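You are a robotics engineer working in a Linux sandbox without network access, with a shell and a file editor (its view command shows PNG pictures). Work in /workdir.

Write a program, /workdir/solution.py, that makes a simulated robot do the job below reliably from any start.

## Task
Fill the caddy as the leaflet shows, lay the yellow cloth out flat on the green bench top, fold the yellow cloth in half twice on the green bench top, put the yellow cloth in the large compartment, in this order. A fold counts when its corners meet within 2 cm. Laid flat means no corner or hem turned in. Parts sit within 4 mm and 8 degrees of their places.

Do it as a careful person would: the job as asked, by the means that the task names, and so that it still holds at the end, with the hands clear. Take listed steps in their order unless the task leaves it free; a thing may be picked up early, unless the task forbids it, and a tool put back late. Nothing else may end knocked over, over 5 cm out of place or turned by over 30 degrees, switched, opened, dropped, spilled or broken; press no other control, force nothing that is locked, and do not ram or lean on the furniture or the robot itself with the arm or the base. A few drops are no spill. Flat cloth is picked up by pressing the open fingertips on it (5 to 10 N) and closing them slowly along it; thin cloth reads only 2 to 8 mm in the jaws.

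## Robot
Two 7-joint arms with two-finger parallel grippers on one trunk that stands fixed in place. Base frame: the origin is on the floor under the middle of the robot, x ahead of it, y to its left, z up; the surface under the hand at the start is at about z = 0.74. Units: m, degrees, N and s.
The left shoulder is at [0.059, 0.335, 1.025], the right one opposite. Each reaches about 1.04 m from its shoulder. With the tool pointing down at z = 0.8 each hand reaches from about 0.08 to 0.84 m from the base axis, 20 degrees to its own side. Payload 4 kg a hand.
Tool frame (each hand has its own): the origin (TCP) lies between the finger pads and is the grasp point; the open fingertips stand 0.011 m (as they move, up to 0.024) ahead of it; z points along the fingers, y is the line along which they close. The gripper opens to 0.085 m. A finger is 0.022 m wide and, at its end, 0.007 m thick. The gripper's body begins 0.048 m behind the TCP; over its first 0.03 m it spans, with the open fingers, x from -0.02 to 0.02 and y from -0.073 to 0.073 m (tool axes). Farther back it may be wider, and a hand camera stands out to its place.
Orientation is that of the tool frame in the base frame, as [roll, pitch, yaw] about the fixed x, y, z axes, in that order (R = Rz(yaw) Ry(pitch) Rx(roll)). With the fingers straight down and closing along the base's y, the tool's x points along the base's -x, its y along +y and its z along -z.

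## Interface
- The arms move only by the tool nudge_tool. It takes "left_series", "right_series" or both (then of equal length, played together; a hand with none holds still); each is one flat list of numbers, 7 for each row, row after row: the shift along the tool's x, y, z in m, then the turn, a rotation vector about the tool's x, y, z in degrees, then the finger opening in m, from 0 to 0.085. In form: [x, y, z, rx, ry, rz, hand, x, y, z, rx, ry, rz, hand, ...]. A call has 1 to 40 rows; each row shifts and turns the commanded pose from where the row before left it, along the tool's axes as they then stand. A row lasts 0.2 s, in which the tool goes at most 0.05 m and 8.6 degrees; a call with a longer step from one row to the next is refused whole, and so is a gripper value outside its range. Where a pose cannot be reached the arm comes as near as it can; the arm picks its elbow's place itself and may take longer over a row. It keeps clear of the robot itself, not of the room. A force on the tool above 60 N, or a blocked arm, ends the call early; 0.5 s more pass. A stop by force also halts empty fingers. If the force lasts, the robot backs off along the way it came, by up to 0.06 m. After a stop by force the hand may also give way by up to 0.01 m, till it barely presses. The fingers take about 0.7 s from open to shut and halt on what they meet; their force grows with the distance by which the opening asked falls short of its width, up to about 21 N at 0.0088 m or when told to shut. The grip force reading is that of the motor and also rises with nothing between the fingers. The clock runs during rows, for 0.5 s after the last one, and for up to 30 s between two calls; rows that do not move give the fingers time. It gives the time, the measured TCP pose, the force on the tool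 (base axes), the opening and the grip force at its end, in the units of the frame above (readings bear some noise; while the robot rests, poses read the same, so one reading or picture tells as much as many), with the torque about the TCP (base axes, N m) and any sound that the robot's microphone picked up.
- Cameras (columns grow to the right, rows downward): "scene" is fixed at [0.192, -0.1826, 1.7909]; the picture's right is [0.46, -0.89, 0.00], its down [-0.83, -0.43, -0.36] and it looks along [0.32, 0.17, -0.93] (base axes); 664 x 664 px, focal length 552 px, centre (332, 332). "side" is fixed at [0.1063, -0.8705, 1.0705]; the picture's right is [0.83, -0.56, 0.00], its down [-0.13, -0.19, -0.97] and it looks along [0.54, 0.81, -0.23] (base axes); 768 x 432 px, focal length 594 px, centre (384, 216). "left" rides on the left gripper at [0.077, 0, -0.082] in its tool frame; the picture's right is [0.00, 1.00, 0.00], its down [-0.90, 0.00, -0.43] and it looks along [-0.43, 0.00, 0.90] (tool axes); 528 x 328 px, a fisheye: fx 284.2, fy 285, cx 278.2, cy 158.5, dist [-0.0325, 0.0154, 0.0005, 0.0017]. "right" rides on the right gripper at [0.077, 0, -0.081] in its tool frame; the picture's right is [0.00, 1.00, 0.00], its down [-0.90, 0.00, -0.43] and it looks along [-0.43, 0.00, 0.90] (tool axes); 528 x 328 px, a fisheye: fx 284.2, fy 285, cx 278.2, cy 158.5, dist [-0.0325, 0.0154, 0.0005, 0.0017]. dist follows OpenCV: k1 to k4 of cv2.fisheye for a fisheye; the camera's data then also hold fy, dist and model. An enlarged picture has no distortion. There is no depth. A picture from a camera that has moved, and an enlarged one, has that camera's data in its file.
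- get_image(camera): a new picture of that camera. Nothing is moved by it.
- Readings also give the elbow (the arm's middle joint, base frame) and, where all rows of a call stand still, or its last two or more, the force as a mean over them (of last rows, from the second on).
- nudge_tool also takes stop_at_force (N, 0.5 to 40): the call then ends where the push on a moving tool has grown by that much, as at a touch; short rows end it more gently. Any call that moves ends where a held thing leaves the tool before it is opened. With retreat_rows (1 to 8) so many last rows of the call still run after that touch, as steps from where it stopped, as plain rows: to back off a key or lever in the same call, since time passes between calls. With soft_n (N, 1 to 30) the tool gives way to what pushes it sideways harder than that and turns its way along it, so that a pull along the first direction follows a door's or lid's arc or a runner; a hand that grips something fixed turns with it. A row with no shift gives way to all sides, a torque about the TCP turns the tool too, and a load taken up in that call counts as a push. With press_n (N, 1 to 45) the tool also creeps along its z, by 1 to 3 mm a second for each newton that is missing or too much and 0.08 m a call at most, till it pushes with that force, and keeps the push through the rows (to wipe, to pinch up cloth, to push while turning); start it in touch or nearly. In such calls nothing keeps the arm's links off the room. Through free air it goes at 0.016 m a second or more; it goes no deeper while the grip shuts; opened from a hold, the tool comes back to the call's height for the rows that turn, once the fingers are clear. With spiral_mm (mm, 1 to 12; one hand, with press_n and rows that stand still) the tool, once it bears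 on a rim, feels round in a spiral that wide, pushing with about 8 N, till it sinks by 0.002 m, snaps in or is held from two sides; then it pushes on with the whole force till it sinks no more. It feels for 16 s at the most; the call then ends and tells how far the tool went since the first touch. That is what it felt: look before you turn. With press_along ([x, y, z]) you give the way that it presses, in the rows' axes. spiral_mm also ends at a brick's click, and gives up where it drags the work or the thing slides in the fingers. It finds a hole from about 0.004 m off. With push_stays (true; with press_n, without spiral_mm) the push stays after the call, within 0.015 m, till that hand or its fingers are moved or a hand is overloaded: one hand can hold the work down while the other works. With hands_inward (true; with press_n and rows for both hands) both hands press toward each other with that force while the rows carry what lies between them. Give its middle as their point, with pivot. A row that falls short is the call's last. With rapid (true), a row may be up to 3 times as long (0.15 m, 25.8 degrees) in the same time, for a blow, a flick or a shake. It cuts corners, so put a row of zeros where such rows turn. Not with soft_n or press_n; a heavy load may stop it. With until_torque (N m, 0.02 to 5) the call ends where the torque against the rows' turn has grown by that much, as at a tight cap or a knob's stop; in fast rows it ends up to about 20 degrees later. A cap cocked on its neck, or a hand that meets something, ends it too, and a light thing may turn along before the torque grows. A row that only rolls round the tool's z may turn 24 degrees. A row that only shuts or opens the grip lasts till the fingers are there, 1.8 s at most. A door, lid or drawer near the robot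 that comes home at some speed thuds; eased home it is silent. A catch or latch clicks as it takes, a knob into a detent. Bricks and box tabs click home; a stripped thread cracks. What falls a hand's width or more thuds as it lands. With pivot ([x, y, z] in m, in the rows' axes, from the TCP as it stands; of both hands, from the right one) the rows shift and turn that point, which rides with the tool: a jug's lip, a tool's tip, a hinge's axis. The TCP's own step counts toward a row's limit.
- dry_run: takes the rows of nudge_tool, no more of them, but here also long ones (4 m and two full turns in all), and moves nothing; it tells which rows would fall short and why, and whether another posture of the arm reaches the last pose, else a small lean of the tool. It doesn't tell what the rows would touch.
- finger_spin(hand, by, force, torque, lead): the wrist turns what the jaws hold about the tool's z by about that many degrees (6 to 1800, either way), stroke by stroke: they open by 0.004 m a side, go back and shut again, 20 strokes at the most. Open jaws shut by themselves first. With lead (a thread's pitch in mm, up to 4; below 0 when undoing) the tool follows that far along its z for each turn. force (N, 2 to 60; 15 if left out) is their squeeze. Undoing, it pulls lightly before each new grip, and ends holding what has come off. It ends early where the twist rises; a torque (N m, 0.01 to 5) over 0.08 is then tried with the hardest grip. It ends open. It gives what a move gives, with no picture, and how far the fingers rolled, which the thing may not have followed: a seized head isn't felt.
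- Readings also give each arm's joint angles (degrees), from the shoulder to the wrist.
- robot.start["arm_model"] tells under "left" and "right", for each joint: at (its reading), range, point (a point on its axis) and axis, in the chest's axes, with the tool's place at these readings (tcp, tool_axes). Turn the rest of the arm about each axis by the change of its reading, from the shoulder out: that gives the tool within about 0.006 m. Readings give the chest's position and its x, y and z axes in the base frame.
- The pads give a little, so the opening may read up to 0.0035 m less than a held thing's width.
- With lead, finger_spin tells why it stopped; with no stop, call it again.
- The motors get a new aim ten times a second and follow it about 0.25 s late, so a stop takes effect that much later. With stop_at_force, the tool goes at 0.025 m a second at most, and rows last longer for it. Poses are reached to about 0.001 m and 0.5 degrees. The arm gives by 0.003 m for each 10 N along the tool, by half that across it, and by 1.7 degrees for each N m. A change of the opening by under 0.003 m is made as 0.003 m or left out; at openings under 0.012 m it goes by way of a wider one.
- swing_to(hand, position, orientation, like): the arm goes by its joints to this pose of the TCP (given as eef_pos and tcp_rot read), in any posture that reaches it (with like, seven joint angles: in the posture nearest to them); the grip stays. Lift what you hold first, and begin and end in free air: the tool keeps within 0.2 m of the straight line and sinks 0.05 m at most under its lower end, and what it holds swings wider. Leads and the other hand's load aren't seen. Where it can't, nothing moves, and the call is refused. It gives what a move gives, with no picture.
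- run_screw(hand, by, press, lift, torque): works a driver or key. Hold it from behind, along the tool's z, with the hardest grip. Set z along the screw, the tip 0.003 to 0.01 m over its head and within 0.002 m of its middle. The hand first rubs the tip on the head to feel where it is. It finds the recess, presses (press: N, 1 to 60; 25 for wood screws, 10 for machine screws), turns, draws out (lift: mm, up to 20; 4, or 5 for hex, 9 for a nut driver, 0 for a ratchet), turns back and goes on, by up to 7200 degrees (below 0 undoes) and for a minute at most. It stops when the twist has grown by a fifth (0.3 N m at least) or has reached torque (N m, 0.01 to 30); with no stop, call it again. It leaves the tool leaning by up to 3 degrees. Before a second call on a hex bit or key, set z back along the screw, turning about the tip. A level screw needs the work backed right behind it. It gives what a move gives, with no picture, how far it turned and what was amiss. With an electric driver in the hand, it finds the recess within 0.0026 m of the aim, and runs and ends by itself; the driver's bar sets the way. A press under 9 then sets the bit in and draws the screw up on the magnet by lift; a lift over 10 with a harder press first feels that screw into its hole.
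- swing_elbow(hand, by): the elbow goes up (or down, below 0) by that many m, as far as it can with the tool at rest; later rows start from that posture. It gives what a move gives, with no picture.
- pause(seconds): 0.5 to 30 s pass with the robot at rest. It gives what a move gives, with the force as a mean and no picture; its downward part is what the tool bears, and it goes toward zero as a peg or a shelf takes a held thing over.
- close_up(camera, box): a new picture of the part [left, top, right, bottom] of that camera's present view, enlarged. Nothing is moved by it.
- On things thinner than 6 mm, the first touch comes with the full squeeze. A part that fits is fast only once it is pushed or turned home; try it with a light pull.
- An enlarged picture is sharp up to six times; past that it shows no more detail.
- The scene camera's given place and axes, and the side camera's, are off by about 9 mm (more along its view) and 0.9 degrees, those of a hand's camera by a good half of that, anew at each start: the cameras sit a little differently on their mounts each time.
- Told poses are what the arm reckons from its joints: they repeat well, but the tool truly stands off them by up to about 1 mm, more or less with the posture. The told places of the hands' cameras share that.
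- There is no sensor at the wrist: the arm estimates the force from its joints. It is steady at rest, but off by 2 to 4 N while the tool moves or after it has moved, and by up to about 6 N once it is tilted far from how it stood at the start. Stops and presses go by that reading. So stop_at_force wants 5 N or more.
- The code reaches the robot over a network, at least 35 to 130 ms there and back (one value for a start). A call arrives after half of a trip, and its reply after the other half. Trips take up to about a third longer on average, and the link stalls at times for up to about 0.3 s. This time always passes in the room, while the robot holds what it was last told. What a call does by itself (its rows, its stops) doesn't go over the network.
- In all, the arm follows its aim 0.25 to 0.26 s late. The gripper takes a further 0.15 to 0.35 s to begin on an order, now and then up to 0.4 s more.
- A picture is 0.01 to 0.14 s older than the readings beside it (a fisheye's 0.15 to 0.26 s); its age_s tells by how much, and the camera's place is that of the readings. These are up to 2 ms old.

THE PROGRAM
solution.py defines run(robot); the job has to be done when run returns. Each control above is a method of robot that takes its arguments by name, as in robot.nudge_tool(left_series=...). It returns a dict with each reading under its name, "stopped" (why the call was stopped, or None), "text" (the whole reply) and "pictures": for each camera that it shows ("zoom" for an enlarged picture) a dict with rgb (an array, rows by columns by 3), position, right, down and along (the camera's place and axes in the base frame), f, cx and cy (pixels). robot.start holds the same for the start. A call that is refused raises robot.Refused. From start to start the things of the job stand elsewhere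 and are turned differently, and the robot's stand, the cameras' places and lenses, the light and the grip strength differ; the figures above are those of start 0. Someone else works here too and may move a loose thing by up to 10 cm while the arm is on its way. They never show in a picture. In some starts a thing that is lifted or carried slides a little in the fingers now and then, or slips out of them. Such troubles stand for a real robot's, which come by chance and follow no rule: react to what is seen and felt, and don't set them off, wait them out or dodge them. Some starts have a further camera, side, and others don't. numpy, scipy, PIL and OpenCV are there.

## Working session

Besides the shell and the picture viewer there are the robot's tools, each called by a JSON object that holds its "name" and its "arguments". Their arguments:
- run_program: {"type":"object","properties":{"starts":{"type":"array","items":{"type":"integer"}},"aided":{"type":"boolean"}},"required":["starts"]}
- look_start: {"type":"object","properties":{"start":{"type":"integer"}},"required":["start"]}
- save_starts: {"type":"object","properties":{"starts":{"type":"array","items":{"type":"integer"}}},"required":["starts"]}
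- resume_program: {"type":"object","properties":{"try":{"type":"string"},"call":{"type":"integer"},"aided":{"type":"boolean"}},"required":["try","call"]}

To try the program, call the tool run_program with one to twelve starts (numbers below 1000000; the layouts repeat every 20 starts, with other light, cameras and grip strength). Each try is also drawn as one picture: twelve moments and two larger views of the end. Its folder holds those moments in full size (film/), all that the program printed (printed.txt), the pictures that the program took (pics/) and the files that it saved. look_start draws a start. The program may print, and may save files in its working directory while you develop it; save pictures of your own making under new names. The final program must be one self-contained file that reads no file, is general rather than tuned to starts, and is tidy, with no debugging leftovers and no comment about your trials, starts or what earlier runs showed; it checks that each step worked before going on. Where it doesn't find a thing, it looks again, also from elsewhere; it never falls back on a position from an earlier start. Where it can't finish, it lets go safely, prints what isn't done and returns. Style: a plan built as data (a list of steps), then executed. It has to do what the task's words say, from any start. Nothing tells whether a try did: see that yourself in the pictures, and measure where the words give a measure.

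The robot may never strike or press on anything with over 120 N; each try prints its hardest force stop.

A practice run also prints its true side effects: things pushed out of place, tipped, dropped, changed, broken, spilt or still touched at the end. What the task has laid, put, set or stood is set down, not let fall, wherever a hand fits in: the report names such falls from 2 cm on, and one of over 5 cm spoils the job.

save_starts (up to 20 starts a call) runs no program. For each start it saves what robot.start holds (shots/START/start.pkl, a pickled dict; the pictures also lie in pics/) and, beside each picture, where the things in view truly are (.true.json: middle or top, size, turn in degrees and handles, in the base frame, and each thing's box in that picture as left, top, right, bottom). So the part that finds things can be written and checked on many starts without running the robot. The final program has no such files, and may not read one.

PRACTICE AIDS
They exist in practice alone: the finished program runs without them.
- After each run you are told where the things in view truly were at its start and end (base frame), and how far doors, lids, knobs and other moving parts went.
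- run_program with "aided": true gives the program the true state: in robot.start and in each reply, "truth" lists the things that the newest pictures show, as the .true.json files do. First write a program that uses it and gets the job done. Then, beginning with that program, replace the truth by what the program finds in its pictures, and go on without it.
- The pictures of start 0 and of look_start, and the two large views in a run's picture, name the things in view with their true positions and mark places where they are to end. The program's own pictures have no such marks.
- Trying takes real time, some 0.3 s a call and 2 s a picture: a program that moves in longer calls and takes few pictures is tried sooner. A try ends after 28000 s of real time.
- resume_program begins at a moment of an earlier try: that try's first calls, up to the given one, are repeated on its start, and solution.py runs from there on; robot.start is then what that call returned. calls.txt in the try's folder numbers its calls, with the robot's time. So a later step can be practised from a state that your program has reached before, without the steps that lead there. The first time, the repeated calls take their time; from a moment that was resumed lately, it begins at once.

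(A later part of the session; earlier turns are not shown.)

```bash
cd /workdir/dev; cat src/40_things.py
```

```text
# ---------------------------------------------------------------- the things of the job

def likeness(chart, colour, blur=0.0025):
    """How like a colour (red, blue, light) each cell is, from 0 to 1."""
    tones = np.minimum(np.dstack(chart.tones(blur / chart.cell)), (0.85, 1.0, 1.0))
    return np.exp(-0.5 * np.sum(((tones - colour) / (0.15, 0.11, 0.5)) ** 2, -1)) * chart.seen


def is_green(chart):
    return chart.seen & (chart.red < 0.13) & (np.abs(chart.blue) < 0.13)


def is_yellow(chart):
    """The cloth: deep yellow, with the paler sheen that borders on it."""
    deep = chart.opened(chart.seen & (chart.blue < -0.5) & (chart.red > 0.2), 0.005)
    return (chart.gaps(deep) < 0.008) & chart.seen & (chart.red > 0.2) & (chart.blue < -0.27) if deep.any() else deep


CADDY_SIZE = (0.22774, 0.34374)
CADDY_WALL = 0.00574
CADDY_FLOOR = BENCH + 0.006
CADDY_TOP = BENCH + 0.030
CADDY_WOOD = (0.51, -0.19, -0.1)
COMPARTMENT = (np.array([0.0, 0.0585]), (0.212, 0.210))


def wall_edges(inset):
    """The top edges of the caddy's walls, outer (inset 0) or inner, with the side on which the wall's top lies."""
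    x, y = np.multiply(CADDY_SIZE, 500) - inset * 1000
    z, turn = CADDY_TOP * 1000, 1 if inset else -1
    return edge_model([edge for s in (1, -1) for edge in (
        ((s * x, 10 - y, z), (s * x, y - 10, z), (s * turn, 0, 0), 40),
        ((10 - x, s * y, z), (x - 10, s * y, z), (0, s * turn, 0), 26))])


def spot_of(x):
    return Spot(x[:2], np.degrees(x[2]))


def shows_caddy(views, spot):
    """Whether the side walls and the end walls both show where they should, with the green bench beyond them."""
    points, tangents, inward = wall_edges(0.0)
    ends, seen, found = np.abs(tangents[:, 0]) > 0.5, 0, 0
    points, tangents, inward = spot.place(points), tangents @ spin(spot.yaw).T, inward @ spin(spot.yaw).T
    for view in views:
        pixels, _, steps = snap_to_edges(view, view.redness(0.5), points, tangents, inward, 2)
        beyond = view.green_at(points - 0.005 * inward) | view.green_at(at_height(points - 0.006 * inward, BENCH))
        seen = seen + view.sees(points)
        found = found + (view.sees(points) & beyond & (steps > 0.03) & (length(pixels - view.project(points)) < 1.2))
    return all(found[walls].sum() >= max(6, 0.4 * seen[walls].sum()) for walls in (ends, ~ends))


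def fit_caddy(views, spot, reaches=(8, 6, 3, 2)):
    """The caddy's place from the edges of its walls' tops, or None if they are not there."""
    x = np.array([*spot.xy, np.radians(spot.yaw)])
    for reach in reaches:
        model = wall_edges(0.0) if reach > 5 else np.hstack([wall_edges(0.0), wall_edges(CADDY_WALL)])
        spot, pairings = spot_of(x), []
        for view in views:
            image = view.redness(1.0 if reach > 5 else 0.5)
            tangents, inward = model[1:] @ spin(spot.yaw).T
            pixels, normals, steps = snap_to_edges(view, image, spot.place(model[0]), tangents, inward, reach)
            good = (steps > 0.03) & view.sees(spot.place(model[0]))
            pairings.append((view, model[0][good], pixels[good], normals[good], 1.0))
        x, _ = align(pairings, x, lambda x, view, points: view.project(spot_of(x).place(points)), reach)
    return spot_of(x) if shows_caddy(views, spot_of(x)) else None


def find_caddy(views, centre, reach, leaflet):
    """The caddy's Spot, turned so that its pockets lie toward -y, or None."""
    chart = Chart(views, CADDY_TOP, centre, reach, 0.004)
    wood = likeness(chart, CADDY_WOOD) * (leaflet.gap(chart.points) > 0)
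    score, spot = chart.best_fit(wood, is_green(chart), CADDY_SIZE, (0.004, 0.025), 3)
    spot = fit_caddy(views, spot) if score > 1.0 else None
    if spot is None:
        return None
    floor = Chart(views, CADDY_FLOOR, spot.xy, 0.21, 0.001)
    lines = cv2.GaussianBlur(floor.light, (0, 0), 4) - floor.light
    half = block(np.arange(-0.08, 0.081, 0.002), np.arange(-0.15, -0.07, 0.002), [0.0])
    ends = [replace(spot, yaw=spot.yaw + turn) for turn in (0, 180)]
    return max(ends, key=lambda end: np.abs(floor.read(lines, end.place(half))).mean())


def rounded(size, radius, z):
    """Points round a rectangle with rounded corners, at a height."""
    rays = np.array([toward(angle) for angle in np.arange(7.5, 360, 15)])
    return at_height(np.sign(rays) * (np.asarray(size) / 2 - radius) + radius * rays, z)


@dataclass(frozen=True, eq=False)
class Part:
    """A part as the leaflet shows it. Its outline is that of a `body` with clean edges and of rough `bristles`."""
    name: str
    size: tuple
    colour: tuple
    seat: tuple             # x, y and turn of its place in the caddy
    rim: float              # height of what it has to go between
    tips: float             # height of the fingertips above its foot when it is held
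    gauge: float            # the opening when it is held
    body: tuple             # length, width, corner radius, lower and upper height
    bristles: tuple = ()

    @property
    def round(self):
        return self.size[0] == self.size[1]

    @property
    def shape(self):
        """Points of its convex outline, and the weight that each deserves in a fit."""
        solids = [(solid, weight) for solid, weight in ((self.body, 1.0), (self.bristles, 0.15)) if solid]
        rings = [(rounded(solid[:2], solid[2], z), weight) for solid, weight in solids for z in solid[3:]]
        return np.vstack([ring for ring, _ in rings]), np.repeat([weight for _, weight in rings], 24)

    def seat_in(self, caddy):
        return Spot(caddy.place(self.seat[:2]), caddy.yaw + self.seat[2])


DIVIDER = Part("divider", (0.214, 0.008, 0.036), (0.46, -0.01, -0.6), (0.0, -0.052, 0), 0.024, 0.016, 0.008,
               (0.214, 0.008, 0.001, 0.001, 0.0355))
CREAM_BRUSH = Part("cream brush", (0.12, 0.035, 0.038), (0.41, -0.2, -0.4), (-0.030, -0.089, 0), 0.008, 0.026, 0.031,
                   (0.12, 0.035, 0.008, 0.003, 0.012), (0.110, 0.029, 0.002, 0.036))
BLACK_BRUSH = replace(CREAM_BRUSH, name="black brush", colour=(0.39, 0.06, -1.6), seat=(-0.030, -0.140, 0))
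DAUBER = Part("dauber", (0.036, 0.036, 0.036), (0.58, -0.21, -0.87), (0.068, -0.089, 90), 0.008, 0.022, 0.031,
              (0.036, 0.036, 0.018, 0.001, 0.012), (0.031, 0.031, 0.0155, 0.035))
TIN = Part("red tin", (0.036, 0.036, 0.024), (0.85, 0.1, -0.4), (0.068, -0.140, 90), 0.008, 0.012, 0.0355,
           (0.036, 0.036, 0.018, 0.014, 0.022))
PARTS = (DIVIDER, CREAM_BRUSH, BLACK_BRUSH, DAUBER, TIN)


def silhouette(view, points, weights, placed):
    """Samples along a convex shape's outline in a view: points, placed tangents and weights."""
    pixels = view.project(placed)
    ring = cv2.convexHull(np.float32(pixels), returnPoints=False).ravel()
    rows = []
    for a, b in zip(ring, np.roll(ring, -1)):
        count = int(np.ceil(length(pixels[a] - pixels[b]) / 6))
        rows += [[*(points[a] + share * (points[b] - points[a])), *unit(placed[b] - placed[a]), min(weights[[a, b]])]
                 for share in (np.arange(count) + 0.5) / count]
    rows = np.array(rows)
    return rows[:, :3], rows[:, 3:6], rows[:, 6]


def fit_outline(view, part, guess, place, reaches, stiffness=0.0):
    """Fits `place(x, points)` of a part to its outline against the green bench; returns x and the share that fits."""
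    image, x = 0.7 * view.redness(1.4), np.array(guess, float)
    shape, trust = part.shape
    for reach in reaches:
        points, tangents, weights = silhouette(view, shape, trust, place(x, shape))
        placed = place(x, points)
        inward = np.cross(tangents, placed - view.origin)
        inward = unit(inward * np.sum(inward * (place(x, shape).mean(0) - placed), -1)[:, None])
        pixels, normals, steps = snap_to_edges(view, image, placed, tangents, inward, reach)
        seen = view.sees(placed)
        good = seen & (steps > 0.012)
        if good.sum() < 6:
            return x, 0.0
        pairing = (view, points[good], pixels[good], normals[good], weights[good] if reach < 8 else 1.0)
        x, misses = align([pairing], x, lambda x, view, points: view.project(place(x, points)), reach, stiffness)
    return x, np.sum(misses < 1.5) / seen.sum()


def fit_part(view, part, spot, reaches=(14, 8, 4, 3)):
    """The Spot of a part that stands on the bench near a guess, and the share of its outline that fits."""
    x, share = fit_outline(view, part, [*spot.xy, np.radians(spot.yaw)],
                           lambda x, points: spot_of(x).place(points) + BENCH * UP, reaches, (0, 0, 1.0))
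    return spot_of(x), share


LEAFLET_TOP = BENCH + 0.27


class Patch:
    """A flat outline on the bench, which may be empty."""

    def __init__(self, chart, mask):
        self.chart, self.gaps = chart, chart.gaps(mask) - 1.0

    def gap(self, points):
        return self.chart.read(self.gaps, points) + 1.0

    def middle(self, otherwise):
        """The point that lies deepest in it."""
        deepest = np.unravel_index(np.argmin(self.gaps), self.gaps.shape)
        return self.chart.points[deepest] if self.gaps[deepest] < -1.0 else otherwise


class Bench:
    """What is known of the bench top and of the things on it."""

    def __init__(self, views):
        chart = Chart(views, BENCH, (0.62, 0.0), np.array([0.55, 0.9]), 0.003)
        greens = chart.outlines(chart.opened(is_green(chart), 0.012))
        if not greens or area(greens[0]) < 0.2:
            raise Trouble("the green bench top is not in sight")
        centre, self.size, yaw = cv2.minAreaRect(np.float32(np.vstack([g for g in greens if area(g) > 0.02])))
        self.top = Spot(np.array(centre), yaw)
        self.reach = np.abs(spin(yaw)[:2, :2]) @ self.size / 2 + 0.02
        white = (chart.red > 0.15) & (chart.red < 0.45) & (chart.blue > 0.0) & (chart.light > -0.35)
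        sheets = [line for line in chart.outlines(chart.opened(white & (self.inset(chart.points) > 0.015), 0.007))
                  if area(line) > 0.002]
        self.leaflet = Patch(chart, chart.filled(hull(np.vstack(sheets))) if sheets else np.zeros_like(white))
        self.caddy, self.cloth, self.spots = None, None, {}
        self.update(views, PARTS)

    def update(self, views, parts):
        """Finds the caddy, the cloth and these parts anew in views of the whole bench."""
        self.caddy = find_caddy(views, self.top.xy, self.reach, self.leaflet) if self.caddy is None else (
            fit_caddy(views, self.caddy) or find_caddy(views, self.top.xy, self.reach, self.leaflet))
        if self.caddy is None:
            raise Trouble("the caddy is not in sight")
        chart = Chart(views, BENCH + 0.01, self.top.xy, self.reach, 0.0025)
        self.cloth = Patch(chart, is_yellow(chart) & (self.inset(chart.points) > 0) & (self.leaflet.gap(chart.points) > 0.004))
        self.spots = {}
        for part in parts:
            spot = self.search(views, part, self.top.xy, self.reach, 0.0025)
            if spot is not None:
                self.spots[part] = spot

    def inset(self, points):
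        """How far points lie within the bench's edges."""
        return -self.top.gap(points, self.size)

    def left_end(self):
        """The middle of the bench's left end, as a Spot that points out."""
        turn = max((0, 90, 180, 270), key=lambda turn: toward(self.top.yaw + turn)[1])
        return Spot(self.top.place(toward(turn) * self.size / 2), self.top.yaw + turn)

    def room(self, points, but=None):
        """The distance from points to the nearest thing, leaving out one part or the cloth."""
        gaps = [self.leaflet.gap(points), self.caddy.gap(points, CADDY_SIZE)]
        gaps += [spot.gap(points, part.size) for part, spot in self.spots.items() if part is not but]
        return np.min(gaps + ([] if but is self.cloth else [self.cloth.gap(points)]), axis=0)

    def compartment_room(self, points):
        """How far points lie within the large compartment."""
        return -replace(self.caddy, xy=self.caddy.place(COMPARTMENT[0])).gap(points, COMPARTMENT[1])

    def hand_room(self, pose):
        """How far a hand in this pose keeps from the leaflet, which leans back."""
        centres, radii = pose.pos + HAND_BALLS[:, :3] @ pose.axes.T, HAND_BALLS[:, 3]
        gaps = self.leaflet.gap(centres - np.outer(centres[:, 2] - BENCH, [0.35, 0.0, 0.0]))
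        return float(np.min(np.maximum(gaps, centres[:, 2] - LEAFLET_TOP) - radii))

    def search(self, views, part, centre, reach, cell):
        """The Spot on the open bench top that looks most like a part, or None."""
        chart = Chart(views, BENCH + part.size[2] - 0.004, centre, reach, cell)
        like = likeness(chart, part.colour, 0.0025 if part.bristles else 0.001)
        like *= (self.inset(chart.points) > -0.02) & (self.leaflet.gap(chart.points) > 0) & ~is_yellow(chart)
        like *= self.caddy.gap(chart.points, CADDY_SIZE) > 0.002
        foreign = np.float32(~is_green(chart) & ~is_yellow(chart) & (self.inset(chart.points) > 0))
        core = np.maximum(np.subtract(part.size[:2], 0.01), 0.006)
        step = 180 if part.round else 3 if part is DIVIDER else 10
        score, spot = chart.best_fit(like, -0.6 * np.maximum(like, 0.7 * foreign), core, (0.014, 0.026), step)
        self.score = score
        return spot if score > 0.3 else None
```

```bash
cd /workdir/dev; cat src/60_filling.py
```

```text
# ---------------------------------------------------------------- filling the caddy

@dataclass(frozen=True)
class Grasp:
    """How a hand holds a part: pitched about the closing line, and `shift` off its middle toward the camera."""
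    arm: Arm
    part: Part
    pitch: float
    shift: float

    def pose(self, spot, foot, roll=0.0):
        """The tool's pose for the part at a Spot that is turned like the hand's heading; `roll` tips it on its side."""
        tips = [-self.shift, 0.0, self.part.tips + 0.008 * abs(toward(self.pitch)[1])]
        upright = with_tips_at(tips, 0.0, lean_toward((1.0, 0.0), self.pitch), self.part.gauge)
        turn = spin(spot.yaw) @ turn_matrix(np.radians([roll, 0.0, 0.0]))
        foot += abs(toward(roll)[1]) * self.part.size[1] / 2
        return Pose.from_axes(at_height(spot.xy, foot) + turn @ upright.pos, turn @ upright.axes)

    def strain(self, spot, roll):
        """The wrist's angle when it stands the part at a Spot, or None if it cannot."""
        postures = [self.arm.posture(self.pose(spot, BENCH + height, roll)) for height in (0.0, 0.07)]
        return None if any(joints is None for joints in postures) else float(np.degrees(postures[0][6]))

    def least_roll(self, spot, roll):
        """How much of a roll has to stay for the arm to reach a Spot."""
        return next((roll * share for share in (0.0, 0.3, 0.6) if self.strain(spot, roll * share) is not None), roll)

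    def solid(self, points):
        """Points of the held part in the tool's frame."""
        pose = self.pose(Spot(np.zeros(2)), 0.0)
        return (points - pose.pos) @ pose.axes


@dataclass(frozen=True)
class Transfer:
    grasp: Grasp
    source: Spot
    goal: Spot
    roll: float
    seats: bool
    cost: float


class Filler:
    """Takes parts from the bench to their places in the caddy."""

    PITCHES = (0, 7, -7, 14, -14, 22, -22)
    RELAY_COST = 10
    GOES = 10

    def __init__(self, place):
        self.place, self.rig, self.bench = place, place.rig, place.bench
        self.seated = []

    def fit(self, part):
        for _ in range(self.GOES):
            try:
                if self.attempt(part):
                    self.seated.append(part)
                    return
            except Mishap as mishap:
                print(f"{part.name}: {mishap}")
        raise Trouble(f"the {part.name} does not get into its place")

    def attempt(self, part):
        """Moves a part to its seat or to where the other hand can take it; tells whether it is seated."""
        self.find(part)
        transfer = self.plan(part)
        arm = transfer.grasp.arm
        self.examine(arm, part, transfer.source.yaw)
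        transfer = self.plan(part)
        if transfer.grasp.arm is not arm:
            return False
        grasp = self.pick(transfer.grasp, transfer.source)
        if not transfer.seats:
            self.set_down(grasp, transfer.goal)
            return False
        seat = self.sight_seat(grasp, transfer)
        if seat is None:
            self.set_down(grasp, transfer.source)
            self.place.survey(self.loose())
            raise Mishap("the caddy is not where it was")
        if not self.insert(grasp, seat, transfer.roll):
            self.rig.go(arm, arm.aim.shifted(0.03 * UP), speed=0.06)
            self.set_down(grasp, transfer.source)
            raise Mishap("it did not go home")
        return True

    def loose(self):
        return [part for part in PARTS if part not in self.seated]

    # ---- finding

    def find(self, part):
        for shift in ((0.0, 0.0), (-0.06, 0.03)):
            if part not in self.bench.spots:
                self.place.survey(self.loose(), shift)
        if part not in self.bench.spots:
            raise Trouble(f"the {part.name} is not in sight")

    def examine(self, arm, part, heading):
        """Measures from close by where a part stands."""
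        for _ in range(3):
            guess = self.bench.spots.pop(part)
            view = self.place.look_at(arm, at_height(guess.xy, BENCH + 0.02), 0.17 + 0.4 * part.size[0], heading)
            spot = self.bench.search([view], part, guess.xy, 0.2, 0.0015)
            if spot is None:
                raise Mishap("it is not where it was")
            fitted, share = fit_part(view, part, spot)
            self.bench.spots[part] = fitted if share > 0.4 else spot
            log('examine',part.name,round(share,2),off(part,fitted),off(part,spot))
            if share > 0.4 and length(spot.xy - guess.xy) < 0.04:
                return
        raise Trouble(f"the {part.name} does not stand as it should")

    # ---- planning

    def finger_room(self, grasp, spot):
        side = grasp.part.size[1] / 2 + 0.015
        fingers = block((-grasp.shift - 0.011, -grasp.shift + 0.011), (-side - 0.012, -side, side, side + 0.012), [0])
        return float(self.bench.room(spot.place(fingers), but=grasp.part).min())

    def ways(self, grasp, spot, step, rolls=(0,)):
        """The turns of a Spot, `step` apart, at which a grasp works, each with its roll and its wrist angle."""
        turned = [replace(spot, yaw=spot.yaw + turn) for turn in range(0, 360, step)]
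        return [(way, roll, strain) for way in turned for roll in rolls
                if (strain := grasp.strain(way, roll)) is not None]

    def transfer(self, arm, part, source, goal, seats):
        """The easiest way for an arm to take a part from one Spot to another, or None."""
        step = 30 if part.round else 180
        shifts = (0.035, 0.06) if part is DIVIDER else (0.0,) if part.round else (0.0, 0.03)
        rolls = (0,) if not seats else (12, -12) if part is DIVIDER else (6, -6, 9, -9)
        best = None
        for pitch, shift in itertools.product(self.PITCHES, shifts):
            grasp, base = Grasp(arm, part, pitch, shift), abs(pitch) + 150 * (shift - shifts[0])
            goals = self.ways(grasp, goal, 180 if seats else step, rolls) if not best or base < best.cost else []
            goals = [(end, roll, last, abs(grasp.least_roll(end, roll))) for end, roll, last in goals]
            for start, _, first in self.ways(grasp, source, step) if goals else []:
                cramped = 1200 * np.clip(0.012 - self.finger_room(grasp, start), 0.0, 0.03)
                for end, roll, last, slant in goals:
                    cost = base + cramped + abs(roll) / 10 + slant * (30 if part is DIVIDER else 2.5)
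                    cost += (abs(first - last) + abs(first) / 2) / 100
                    if not best or cost < best.cost:
                        best = Transfer(grasp, start, end, roll, seats, cost)
        return best

    def free_spots(self, part):
        """Spots on the open bench with room for a part and for fingers, those between the arms first."""
        near = np.array([0.48, 0.0])
        grid = block(np.arange(-0.3, 0.31, 0.03), np.arange(-0.39, 0.4, 0.03), [0.0])[:, :2] + near
        outline = block(np.linspace(-0.5, 0.5, 7) * part.size[0], np.array([-0.5, 0.5]) * part.size[1], [0.0])
        spots = []
        for yaw in (0,) if part.round else (0, 45, 90, 135):
            points = grid[:, None] + Spot(np.zeros(2), yaw).place(outline[:, :2])
            room = np.minimum(self.bench.room(points, but=part), self.bench.inset(points)).min(1)
            spots += [(length(xy - near) - 4 * min(gap, 0.06), Spot(xy, yaw)) for xy, gap in zip(grid, room) if gap > 0.03]
        return [spot for _, spot in sorted(spots, key=lambda pair: pair[0])]

    def plan(self, part):
        """A Transfer to the part's seat, or else to a Spot from which one is possible."""
        source, seat = self.bench.spots[part], part.seat_in(self.bench.caddy)
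        arms = sorted(self.place.arms, key=lambda arm: length(arm.shoulder[:2] - seat.xy))
        options = [way for arm in arms if (way := self.transfer(arm, part, source, seat, True))]
        if all(way.cost > self.RELAY_COST for way in options):
            relays = (self.relay(arms, part, source, spot, seat) for spot in self.free_spots(part)[:40])
            options += itertools.islice(filter(None, relays), 3)
        if not options:
            raise Trouble(f"no hand can bring the {part.name} to its place")
        return min(options, key=lambda way: way.cost)

    def relay(self, arms, part, source, spot, seat):
        """The first of two Transfers that seat a part by way of a Spot, with the cost of both, or None."""
        second = self.transfer(arms[0], part, spot, seat, True)
        firsts = [way for arm in arms if second and (way := self.transfer(arm, part, source, spot, False))]
        first = min(firsts, key=lambda way: way.cost, default=None)
        return first and replace(first, cost=first.cost + second.cost + self.RELAY_COST)

    # ---- handling

    def holds(self, grasp):
        return abs(grasp.arm.width - grasp.part.gauge) < 0.0025 + 0.06 * grasp.part.gauge

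    def let_go(self, arm):
        self.rig.grip({arm: arm.width + 0.007}, 2)
        self.rig.go(arm, arm.aim.shifted(np.clip(BENCH + 0.08 - arm.aim.pos[2], 0.005, 0.045) * UP), speed=0.12)

    def pick(self, grasp, spot):
        """Grips a part where it stands; returns the grasp as it turned out."""
        arm, part, pose = grasp.arm, grasp.part, grasp.pose(spot, BENCH)
        spare = np.clip(2 * self.finger_room(grasp, spot) + 0.02, 0.012, 0.03)
        above = pose.shifted((part.size[2] - part.tips + 0.015) * UP)
        self.place.reach(arm, above, opening=part.size[1] + spare, still=3)
        found, share = fit_part(self.place.eyes[arm].look(), part, spot, (20, 10, 4))
        log('pre',part.name,round(share,2),(spot.local(found.xy)*1000).round(1),off(part,found))
        if share < 0.35 or length(found.xy - spot.xy) > 0.006:
            raise Mishap("it is not where it was")
        blocked = self.rig.feel(arm, pose, pose.pos[2])
        if not blocked or arm.pose.pos[2] < pose.pos[2] + 0.003:
            self.rig.trim(arm, pose)
            if self.clasp(grasp):
                hand = Spot(spot.xy + (arm.pose.pos - pose.pos)[:2], spot.yaw)
                found, share = fit_part(self.place.eyes[arm].look(), part, hand, (14, 8, 4))
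                log('picked',part.name,arm.side,grasp.pitch,arm.width,round(share,2),(hand.local(found.xy)*1000).round(1),off(part,found))
                del self.bench.spots[part]
                return replace(grasp, shift=grasp.shift + (hand.local(found.xy)[0] if share > 0.4 else 0.0))
        self.let_go(arm)
        raise Mishap("the fingers did not get hold of it")

    def clasp(self, grasp):
        self.rig.grip({grasp.arm: grasp.part.size[1]}, 2)
        self.rig.grip({grasp.arm: 0.0})
        return self.holds(grasp)

    def check_hold(self, grasp):
        if not self.holds(grasp):
            log('LOST',grasp.arm.width); show(grasp.arm); self.rig.robot.get_image(camera='scene'); log(tr(grasp.part))
            self.let_go(grasp.arm)
            raise Mishap("it slipped out of the fingers")

    def carry(self, grasp, spot, roll=0.0):
        """Carries the held part to just over a Spot."""
        arm = grasp.arm
        line = np.linspace(arm.aim.pos[:2], spot.xy, 20)
        height = 0.085 if self.bench.cloth.gap(line).min() < grasp.part.size[0] / 2 + 0.04 else 0.056
        goal = grasp.pose(spot, BENCH + 0.056, roll)
        level = grasp.pose(spot, BENCH + 0.056, grasp.least_roll(spot, roll))
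        if not self.rig.travel(arm, level, level.pos[2] + height - 0.056, speed=0.12) or self.holds(grasp):
            self.rig.go(arm, goal, speed=0.12, still=2)
        self.check_hold(grasp)

    def set_down(self, grasp, spot):
        arm, pose = grasp.arm, grasp.pose(spot, BENCH)
        self.carry(grasp, spot)
        self.rig.feel(arm, pose.shifted(-0.002 * UP), pose.pos[2])
        self.rig.bear_down(arm, [arm.aim] * 5, 6)
        log('set',grasp.part.name,round((arm.pose.pos[2]-pose.pos[2])*1000,1))
        self.let_go(arm)
        self.bench.spots[grasp.part] = spot

    def sight_seat(self, grasp, transfer):
        """Carries the part over its seat and looks at the caddy; returns the seat as it lies now, or None."""
        arm, views = grasp.arm, []
        self.carry(grasp, transfer.goal, transfer.roll)
        over = arm.aim
        for pose in (over.shifted(at_height(shift * toward(over.heading), 0.0)) for shift in (0.0, 0.04, -0.04)):
            if views and not arm.can_run([pose]):
                continue
            if views:
                self.rig.go(arm, pose, speed=0.1, still=2)
            views.append(self.place.eyes[arm].look(None, [grasp.solid(grasp.part.shape[0])]))
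            caddy = fit_caddy(views, self.bench.caddy, (16, 8, 6, 3, 2))
            log('hover',caddy and offc(caddy), 'in hand',inhand(grasp),transfer.roll,grasp.least_roll(transfer.goal,transfer.roll))
            if caddy is not None:
                self.bench.caddy, seat = caddy, grasp.part.seat_in(caddy)
                return replace(seat, yaw=transfer.goal.yaw + wrap(seat.yaw - transfer.goal.yaw, 180))
        return None

    def insert(self, grasp, seat, roll):
        """Dips the part's low edge into the seat, slides it against the seat's side and rights it there.

        Returns whether it is home; if not, it is in the hand.
        """
        arm, part = grasp.arm, grasp.part
        side, last = np.sign(roll), grasp.least_roll(seat, roll)
        home = grasp.pose(seat, CADDY_FLOOR, last)

        def pose(x, y, tilt, foot):
            return grasp.pose(replace(seat, xy=seat.place([x, side * y])), foot, tilt)

        sweep = 0.0 if part.round else 0.0025
        entry = pose(sweep, 0.0025, roll, CADDY_FLOOR)
        self.rig.go(arm, entry.at(arm.aim.pos[2]), speed=0.05)
        self.rig.feel(arm, entry.shifted((part.rim - 0.004) * UP), entry.pos[2] + part.rim)
        foot = CADDY_FLOOR + arm.pose.pos[2] - entry.pos[2]
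        rows = (0, 2, 7, 9, 15, 21, 24, 30)
        course = np.array([(sweep, 0.0025, roll), (sweep, 0.0025, roll), (-sweep, 0.0025, roll), (0, 0.0025, roll),
                           (0, -0.0028, roll), (0, -0.002, last), (0, 0, last), (0, 0, last)])
        steps = np.array([np.interp(range(rows[-1]), rows, values) for values in course.T]).T
        self.rig.bear_down(arm, [pose(*step, foot) for step in steps], 6)
        if arm.pose.pos[2] > home.pos[2] + 0.0015:
            self.rig.bear_down(arm, [arm.aim] * 8, 9)
        log('foot',round((foot-CADDY_FLOOR)*1000,1),'left',round((arm.pose.pos[2]-home.pos[2])*1000,1),arm.force,inhand(grasp))
        self.check_hold(grasp)
        if arm.pose.pos[2] > home.pos[2] + 0.009:
            return False
        rise = self.feel_top(grasp, home)
        self.rig.robot.get_image(camera=arm.side)
        t=tr(part); c=truth('wooden caddy'); log('SEATED',part.name,'rise',round(rise*1000,1),t and ((Spot(np.array(c['centre'][:2]),c['yaw']).local(t['centre'])-part.seat[:2])*1000).round(1),t and round((t['centre'][2]-part.size[2]/2-CADDY_FLOOR)*1000),t and t.get('tilt'),'caddy',offc(self.bench.caddy))
        if abs(rise) < 0.0025:
            return True
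        self.rig.grip({arm: part.size[1] + 0.012})
        self.rig.feel(arm, home.shifted(rise * UP), home.pos[2] + rise)
        self.clasp(grasp)
        self.check_hold(grasp)
        return False

    def feel_top(self, grasp, home):
        """Lets go and taps the part's top with the shut fingers; returns how far above its place that is."""
        arm, part = grasp.arm, grasp.part
        tap = home.shifted((part.size[2] - part.tips + fingertip(0.0) - fingertip(part.gauge)) * UP)
        self.rig.grip({arm: arm.width + 0.007}, 2)
        self.rig.go(arm, tap.shifted(0.018 * UP), speed=0.08)
        self.rig.grip({arm: 0.0})
        self.rig.feel(arm, tap.shifted(-0.005 * UP), tap.pos[2])
        rise = arm.pose.pos[2] - tap.pos[2]
        self.rig.go(arm, tap.shifted(0.02 * UP), speed=0.08)
        return rise
```

```bash
cd /workdir/dev; cat src/70_sheet.py src/75_holds.py
```

```text
# ---------------------------------------------------------------- the cloth as it is seen

CLOTH_SIDE = 0.293
STEP = 0.001


@dataclass(frozen=True)
class Corner:
    """A bend of the outline; `trust` is the chance that it is one of the cloth's own corners."""
    index: int
    tip: np.ndarray
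    inward: np.ndarray
    angle: float
    trust: float


@dataclass(frozen=True)
class Lack:
    """A point that the cloth should reach and does not, by `depth`; `inward` leads from it to the cloth."""
    point: np.ndarray
    inward: np.ndarray
    depth: float


class Sheet:
    """The cloth's outline, as points one STEP apart that run anticlockwise."""

    def __init__(self, chart, line):
        self.chart = chart
        line = ndimage.gaussian_filter1d(line, 1.2, axis=0, mode="wrap")
        line = line if np.sum(cross2(line, np.roll(line, -1, 0))) > 0 else line[::-1]
        run = np.concatenate([[0.0], np.cumsum(length(np.diff(line, axis=0)))])
        self.line = np.stack([np.interp(np.arange(0, run[-1], STEP), run, values) for values in line.T], -1)
        self.patch = Patch(chart, chart.filled(self.line))
        self.cover = area(self.line) / CLOTH_SIDE ** 2
        centre, size, yaw = cv2.minAreaRect(np.float32(self.line))
        self.spot = Spot(np.array(centre), yaw if size[0] >= size[1] else yaw + 90)
        self.size = np.array([max(size), min(size)])
        self.unseen = self.line[chart.read(chart.gaps(~chart.seen), self.line) < 0.003]
        self.corners = self.find_corners()

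    def stretch(self, index, first, last):
        """The points from `first` to `last` metres along the outline, counted from an index."""
        steps = np.linspace(first, last, int(abs(last - first) / STEP) + 1) / STEP
        return self.line[(index + np.int32(np.round(steps))) % len(self.line)]

    def angles(self, reach):
        """The inner angle at each point, taken this far to both sides."""
        ahead, behind = (np.roll(self.line, way * int(reach / STEP), 0) - self.line for way in (-1, 1))
        return np.degrees(np.arctan2(cross2(ahead, behind), np.sum(ahead * behind, -1))) % 360

    def find_corners(self):
        angles = {reach: self.angles(reach / 1000) for reach in (4, 8, 9, 28, 45)}
        sharp = angles[9] + angles[28]
        peaks = np.flatnonzero((sharp == ndimage.minimum_filter1d(sharp, 41, mode="wrap")) & (angles[28] < 145))
        corners = []
        for index in peaks:
            sides = [self.stretch(index, way * 0.004, way * 0.03) for way in (1, -1)]
            inward = unit(sum(unit(side[-1] - side[0]) for side in sides))
            tip = self.line[index] - 0.0015 * inward
            misshapen = (0.04 * max(angles[45][index] - 95, 0) + 0.04 * max(angles[4][index] - 95, 0)
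                         + 0.145 * max(88 - angles[8][index], 0))
            trust = 1 / (1 + np.exp(misshapen + self.roundness(index, tip)))
            corners.append(Corner(index, tip, inward, angles[28][index], float(trust)))
        return corners

    @cached_property
    def shading(self):
        """The cloth's brightness and how steeply that changes, unmixed with what lies around it."""
        inner = np.float32(self.patch.gaps + 1.0 < -0.002)
        fine, coarse = (cv2.GaussianBlur(self.chart.light * inner, (0, 0), blur)
                        / (cv2.GaussianBlur(inner, (0, 0), blur) + 1e-3) for blur in (1.0, 2.0))
        return fine, np.hypot(*np.gradient(coarse))

    def roundness(self, index, tip):
        """The log odds that a corner is made by a fold, which darkens and shines toward its edge, and not by two hems."""
        (light, slope), chart = self.shading, self.chart
        shade, sheen = [], []
        for way in (1, -1):
            edge = self.stretch(index, way * 0.004, way * 0.026)
            inward = way * across(unit(edge[-1] - edge[0]))
            shade.append(abs(np.mean(chart.read(light, edge + 0.0025 * inward) - chart.read(light, edge + 0.007 * inward))))
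            sheen.append(np.mean(chart.read(chart.blue, edge + 0.002 * inward) - chart.read(chart.blue, edge + 0.006 * inward)))
        disc = block(*[np.arange(-0.036, 0.036, 0.002)] * 2, [0.0])[:, :2]
        near = tip + disc[(length(disc) < 0.036) & (self.patch.gap(tip + disc) < -0.0025)]
        wavy = np.sqrt(np.mean(chart.read(slope, near) ** 2)) if len(near) else 1.0
        return 7.0 + np.log([max(shade) + 0.01, max(*sheen, 0.0) + 0.02, wavy + 0.002]) @ (0.7, 1.36, 0.86)

    def straight(self, corner, way):
        """How far the outline runs on from a corner before it bends off."""
        points = self.stretch(corner.index, 0.0, way * 1.1 * CLOTH_SIDE)
        onward = np.sum(unit(points[35:-20] - points[0]) * unit(points[55:] - points[35:-20]), -1)
        return STEP * (45 + np.argmax(np.append(onward < 0.9, True)))

    def hem_point(self, corner, way, run):
        """A point of the hem this far from a corner, and the way into the cloth there."""
        edge = self.stretch(corner.index, way * (run - 0.015), way * (run + 0.005))
        return edge[-6], way * across(unit(edge[-1] - edge[0]))

    def fitted(self, size):
        """The Spot of the rectangle of this size that holds the outline and follows most of it."""
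        def misses(x):
            gaps = spot_of(x).gap(self.line[::3], size)
            return np.where(gaps > 0, 2 * gaps, gaps)
        start = [*self.spot.xy, np.radians(self.spot.yaw)]
        return spot_of(least_squares(misses, start, loss="soft_l1", f_scale=0.002, x_scale=0.01).x)

    def lacks(self, size):
        """Where the outline falls short of a rectangle's of this size, the worst place first."""
        tips = self.fitted(size).place(np.multiply(size, [(-0.5, -0.5), (0.5, -0.5), (0.5, 0.5), (-0.5, 0.5)]))
        sides = list(zip(tips, np.roll(tips, -1, 0)))
        points = np.vstack([np.linspace(start, end, 20, endpoint=False) for start, end in sides])
        inwards = [toward(bearing(end - start) + (90 if k else 45)) for start, end in sides for k in range(20)]
        depths, nearest = cKDTree(self.line).query(points)
        depths *= self.patch.gap(points) > 0
        lacks = []
        for k in np.argsort(-depths - 0.003 * (np.arange(80) % 20 == 0)):
            if all(length(points[k] - lack.point) > 0.1 for lack in lacks):
                inward = unit(self.line[nearest[k]] - points[k] + 0.008 * inwards[k])
                lacks.append(Lack(points[k], inward, float(depths[k])))
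        return lacks
# ---------------------------------------------------------------- holding and laying cloth

NIP_DEPTH = 0.034


def nod(angle):
    return turn_matrix(np.radians([0.0, angle, 0.0]))


@dataclass(frozen=True)
class Nip:
    """Where cloth is pinched up: the fingers meet at `point`, closing along `inward`, toward the cloth's body.

    With `still` at 1 the inner finger rests and the outer one goes the whole `span`; at 0 both go alike.
    In the air `inward` is turned by `slant` from the way that the cloth hangs.
    """
    point: np.ndarray
    inward: np.ndarray
    slant: float = 0.0
    span: float = 0.044
    still: float = 1.0
    wad: tuple = (0.0009, 0.025)    # the openings that tell of a good hold
    floor: float = 0.0              # height of what the cloth lies on
    roll: float = 0.0               # how far the fingers lean to point inward
    press: float = 8.0              # the push on the fingertips

    @staticmethod
    def at_corner(corner, slant=0.0):
        return Nip(corner.tip + NIP_DEPTH * corner.inward, corner.inward, slant)

    @staticmethod
    def at_hem(edge, inward):
        return Nip(edge + 0.056 * inward, inward)

    @staticmethod
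    def at_crease(point, inward, wad):
        return Nip(point, inward, span=0.042, still=0.0, wad=wad, press=11)


@dataclass(frozen=True)
class Hold:
    """A hand at a Nip; `facing` (1 or -1) picks the side that its camera is on, `pitch` leans it that way."""
    arm: Arm
    nip: Nip
    facing: int
    pitch: float

    def pose(self, point, height, turn, opening):
        axes = turn @ spin(90 * self.facing) @ nod(self.pitch) @ FINGERS_DOWN
        height += 0.008 * abs(toward(self.pitch)[1])
        return Pose.from_axes(at_height(point, BENCH + height) - fingertip(opening) * axes[:, 2], axes)

    def on_bench(self, height, opening=0.0):
        nip = self.nip
        point = nip.point - nip.inward * nip.still * opening / 2
        height += nip.floor + abs(toward(nip.roll)[1]) * (opening / 2 + 0.007)
        return self.pose(point, height, spin(bearing(nip.inward)) @ nod(-nip.roll), opening)

    def in_lane(self, lane, offset, stage, face, opening=0.0):
        back, aside, height, sag, roll = stage
        turn = spin(lane.yaw) @ nod(sag) @ spin(face * self.nip.slant) @ nod(-roll) @ spin(90 - 90 * face)
        return self.pose(lane.place([back, aside + face * offset]), height, turn, opening)


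@dataclass(frozen=True)
class Lay:
    """How held cloth is laid in a lane, a Spot at the hands' last place that points along the trailing cloth.

    A stage of the `course` is: distance back along the lane, distance aside, height, slope of the cloth,
    lean of the fingers on it.
    """
    hang: float             # length of what trails from the fingers
    width: float
    course: tuple
    face: int = 1           # -1 lays it other face up, so that the creases of the pinch curl up and can be wiped out
    hoist: bool = False     # whether it has to hang clear before it is carried off

    @property
    def parting(self):
        *_, low, _, roll = self.course[-1]
        return (-0.0008 * roll, 0, low + 0.033, 0, roll), (-0.0008 * roll - 0.005, 0, 0.11, 0, roll / 2)

    def ground(self):
        """Points round where the cloth will rest, and round all that it and the hands sweep."""
        def rim(front, back, half):
            return np.vstack([block(np.linspace(front, back, 7), (-half, half), [0.0]),
                              block((front, back), np.linspace(-half, half, 7), [0.0])])[:, :2]
        back, aside, *_, roll = np.array(self.course).T
        return rim(-0.04, self.hang, self.width / 2), rim(-0.04 - 0.002 * roll[-1], back[0], self.width / 2 + aside.max())


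@dataclass(frozen=True)
class Move:
    """Cloth taken up by one or two Holds `gap` apart, the first on the left as seen along it, and laid in a lane."""
    holds: tuple
    gap: float
    lay: Lay
    lane: Spot

    def poses(self, stage, opening=0.0):
        return {hold.arm: hold.in_lane(self.lane, side * self.gap / 2, stage, self.lay.face, opening)
                for hold, side in zip(self.holds, (1, -1))}

    def over_nips(self, height, opening=0.0):
        return {hold.arm: hold.on_bench(height, opening) for hold in self.holds}

    def approach(self):
        """Poses between the pinch and the head of the lane."""
        lay, nips = self.lay, [hold.nip for hold in self.holds]
        first, last = np.mean([nip.point for nip in nips], 0), self.lane.place(lay.course[0][:2])
        yaw = bearing(-across(nips[0].point - nips[1].point) if len(nips) > 1 else nips[0].inward)
        share = min(0.5, 0.03 / length(last - first)) if lay.hoist else 0.5
        midway = Spot(first + share * (last - first), yaw + share * wrap(self.lane.yaw + 90 - 90 * lay.face - yaw))
        height = lay.course[0][2] * (1.0 if lay.hoist else 0.86)
        return [replace(self, lane=midway, lay=replace(lay, face=1)).poses((0, 0, height, 70, 75))]

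    def keys(self):
        return [self.over_nips(0.05), *self.approach(), *map(self.poses, self.lay.course + self.lay.parting)]


class Tow(Move):
    """A Move in which the cloth is never lifted clear, so that its layers stay as they lie."""

    def approach(self):
        first, last = self.holds[0].nip.point, self.lane.place(self.lay.course[0][:2])
        share = min(0.45, 0.1 / length(last - first))
        return [replace(self, lane=Spot(first + part * (last - first), bearing(first - last)))
                .poses((0, *self.lay.course[0][1:])) for part in (share, 1 - share)]


def arms_gap(postures):
    """The least distance between two arms' forearms and hands, given {arm: joints}."""
    bodies = []
    for arm, joints in postures.items():
        tip, axes, points, _ = arm.forward(joints)
        wrist = tip - arm.links[2] * axes[:, 2]
        centres = np.vstack([tip + HAND_BALLS[:, :3] @ axes.T, np.linspace(wrist, points[3], 6)])
        bodies.append((centres, np.concatenate([HAND_BALLS[:, 3], np.full(6, 0.08)])))
    (ones, radii), (others, more) = bodies
    return float(np.min(length(ones[:, None] - others) - radii[:, None] - more))


class Planner:
    """Finds hands and lanes for cloth."""

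    PITCHES = (0, 10, -10, 20, -20)

    def __init__(self, place):
        self.place, self.bench = place, place.bench

    def room(self, points):
        return self.bench.room(points, but=self.bench.cloth)

    def holds(self, arm, nip):
        """The Holds that an arm can take at a Nip, with their postures, the plainest first."""
        fingers = nip.point + np.outer([-nip.span * (1 + nip.still) / 2, nip.span * (1 - nip.still) / 2], nip.inward)
        room = self.bench.compartment_room(fingers) if nip.floor else self.room(fingers)
        if min(room.min() - 0.02, self.bench.inset(fingers).min() - 0.005) < 0:
            return []
        holds = (Hold(arm, nip, facing, pitch) for pitch in self.PITCHES for facing in (1, -1))
        return [(hold, joints) for hold in holds if (joints := arm.posture(hold.on_bench(0.0))) is not None
                and arm.posture(hold.on_bench(0.06, nip.span)) is not None]

    def crews(self, nips):
        """Ways to share Nips out among the hands: each a list of (Hold, posture), the plainest first."""
        crews = []
        for arms in itertools.permutations(self.place.arms, len(nips)):
            if arms[0].sign * (nips[0].point - nips[-1].point)[1] < 0:
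                continue
            for crew in itertools.product(*(self.holds(arm, nip) for arm, nip in zip(arms, nips))):
                gap = arms_gap({hold.arm: joints for hold, joints in crew}) if len(crew) > 1 else 1.0
                if gap > 0.015:
                    twist = sum(abs(np.degrees(joints[6])) for _, joints in crew)
                    crews.append((sum(abs(hold.pitch) for hold, _ in crew) + twist / 40 - 200 * min(gap, 0.05), crew))
        return [crew for _, crew in sorted(crews, key=lambda pair: pair[0])]

    def lanes(self, holds, gap, lay, home):
        """Lanes with room for a Lay, within the arms' reach and near `home`, the best first: (cost, Lay, lane)."""
        grid = block(np.arange(0.2, 0.86, 0.02), np.arange(-0.4, 0.66, 0.03), [0.0])[:, :2]
        if len(holds) > 1:
            yaws = [(turn + 90 - 90 * holds[0].arm.sign * lay.face, abs(turn) / 400) for turn in range(-36, 37, 12)]
        else:
            yaws = [(bearing(lay.face * holds[0].nip.inward) + turn, abs(turn) / 3000) for turn in range(-180, 180, 15)]
        rest, sweep = lay.ground()
        lanes = []
        for yaw, cost in yaws:
            turned = Move(holds, gap, lay, Spot(np.zeros(2), yaw))
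            resting, swept = (grid[:, None] + turned.lane.place(points) for points in (rest, sweep))
            room = np.minimum(self.room(swept).min(1), self.bench.inset(resting).min(1))
            spare = np.min([arm.spare_reach(at_height(grid, 0.0) + pose.pos - arm.links[2] * pose.axes[:, 2])
                            for stage in lay.course + lay.parting for arm, pose in turned.poses(stage).items()], 0)
            cost += length(resting.mean(1) - home) + 4 * np.maximum(0.04 - room, 0) + 4 * np.maximum(0.04 - spare, 0)
            lanes += [(cost[k], lay, Spot(grid[k], yaw)) for k in np.flatnonzero((room > 0.005) & (spare > 0.01))]
        lanes.sort(key=lambda lane: lane[0])
        return lanes[:8] + lanes[8:200:12]

    @staticmethod
    def feasible(move, postures):
        """Whether the arms get through a Move, given {arm: joints} over its Nips."""
        state = {arm: (pose, postures[arm]) for arm, pose in move.over_nips(0.0).items()}
        for poses in move.keys():
            for arm, goal in poses.items():
                state[arm] = arm.wind(state[arm][1], state[arm][0], goal, short=True)
                if state[arm][0] is None or arm.posture(goal, 5) is None:
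                    return False
            if len(state) > 1 and arms_gap({arm: joints for arm, (_, joints) in state.items()}) < 0.0:
                return False
        return True

    def move(self, nips, gap, lanes, kind=Move):
        """The best Move for these Nips into one of the `lanes(holds)`, or None."""
        options = []
        for rank, crew in enumerate(self.crews(nips)[:6 if len(nips) > 1 else 14]):
            holds = tuple(hold for hold, _ in crew)
            postures = {hold.arm: hold.arm.arrival(hold.on_bench(0.06), CRUISE, joints) for hold, joints in crew}
            options += [(cost + 0.03 * rank, kind(holds, gap, lay, lane), postures) for cost, lay, lane in lanes(holds)]
        options.sort(key=lambda option: option[0])
        return next((move for _, move, postures in options if self.feasible(move, postures)), None)

    def move_home(self, nips, gap, lay, home):
        return self.move(nips, gap, lambda holds: self.lanes(holds, gap, lay, home))
```

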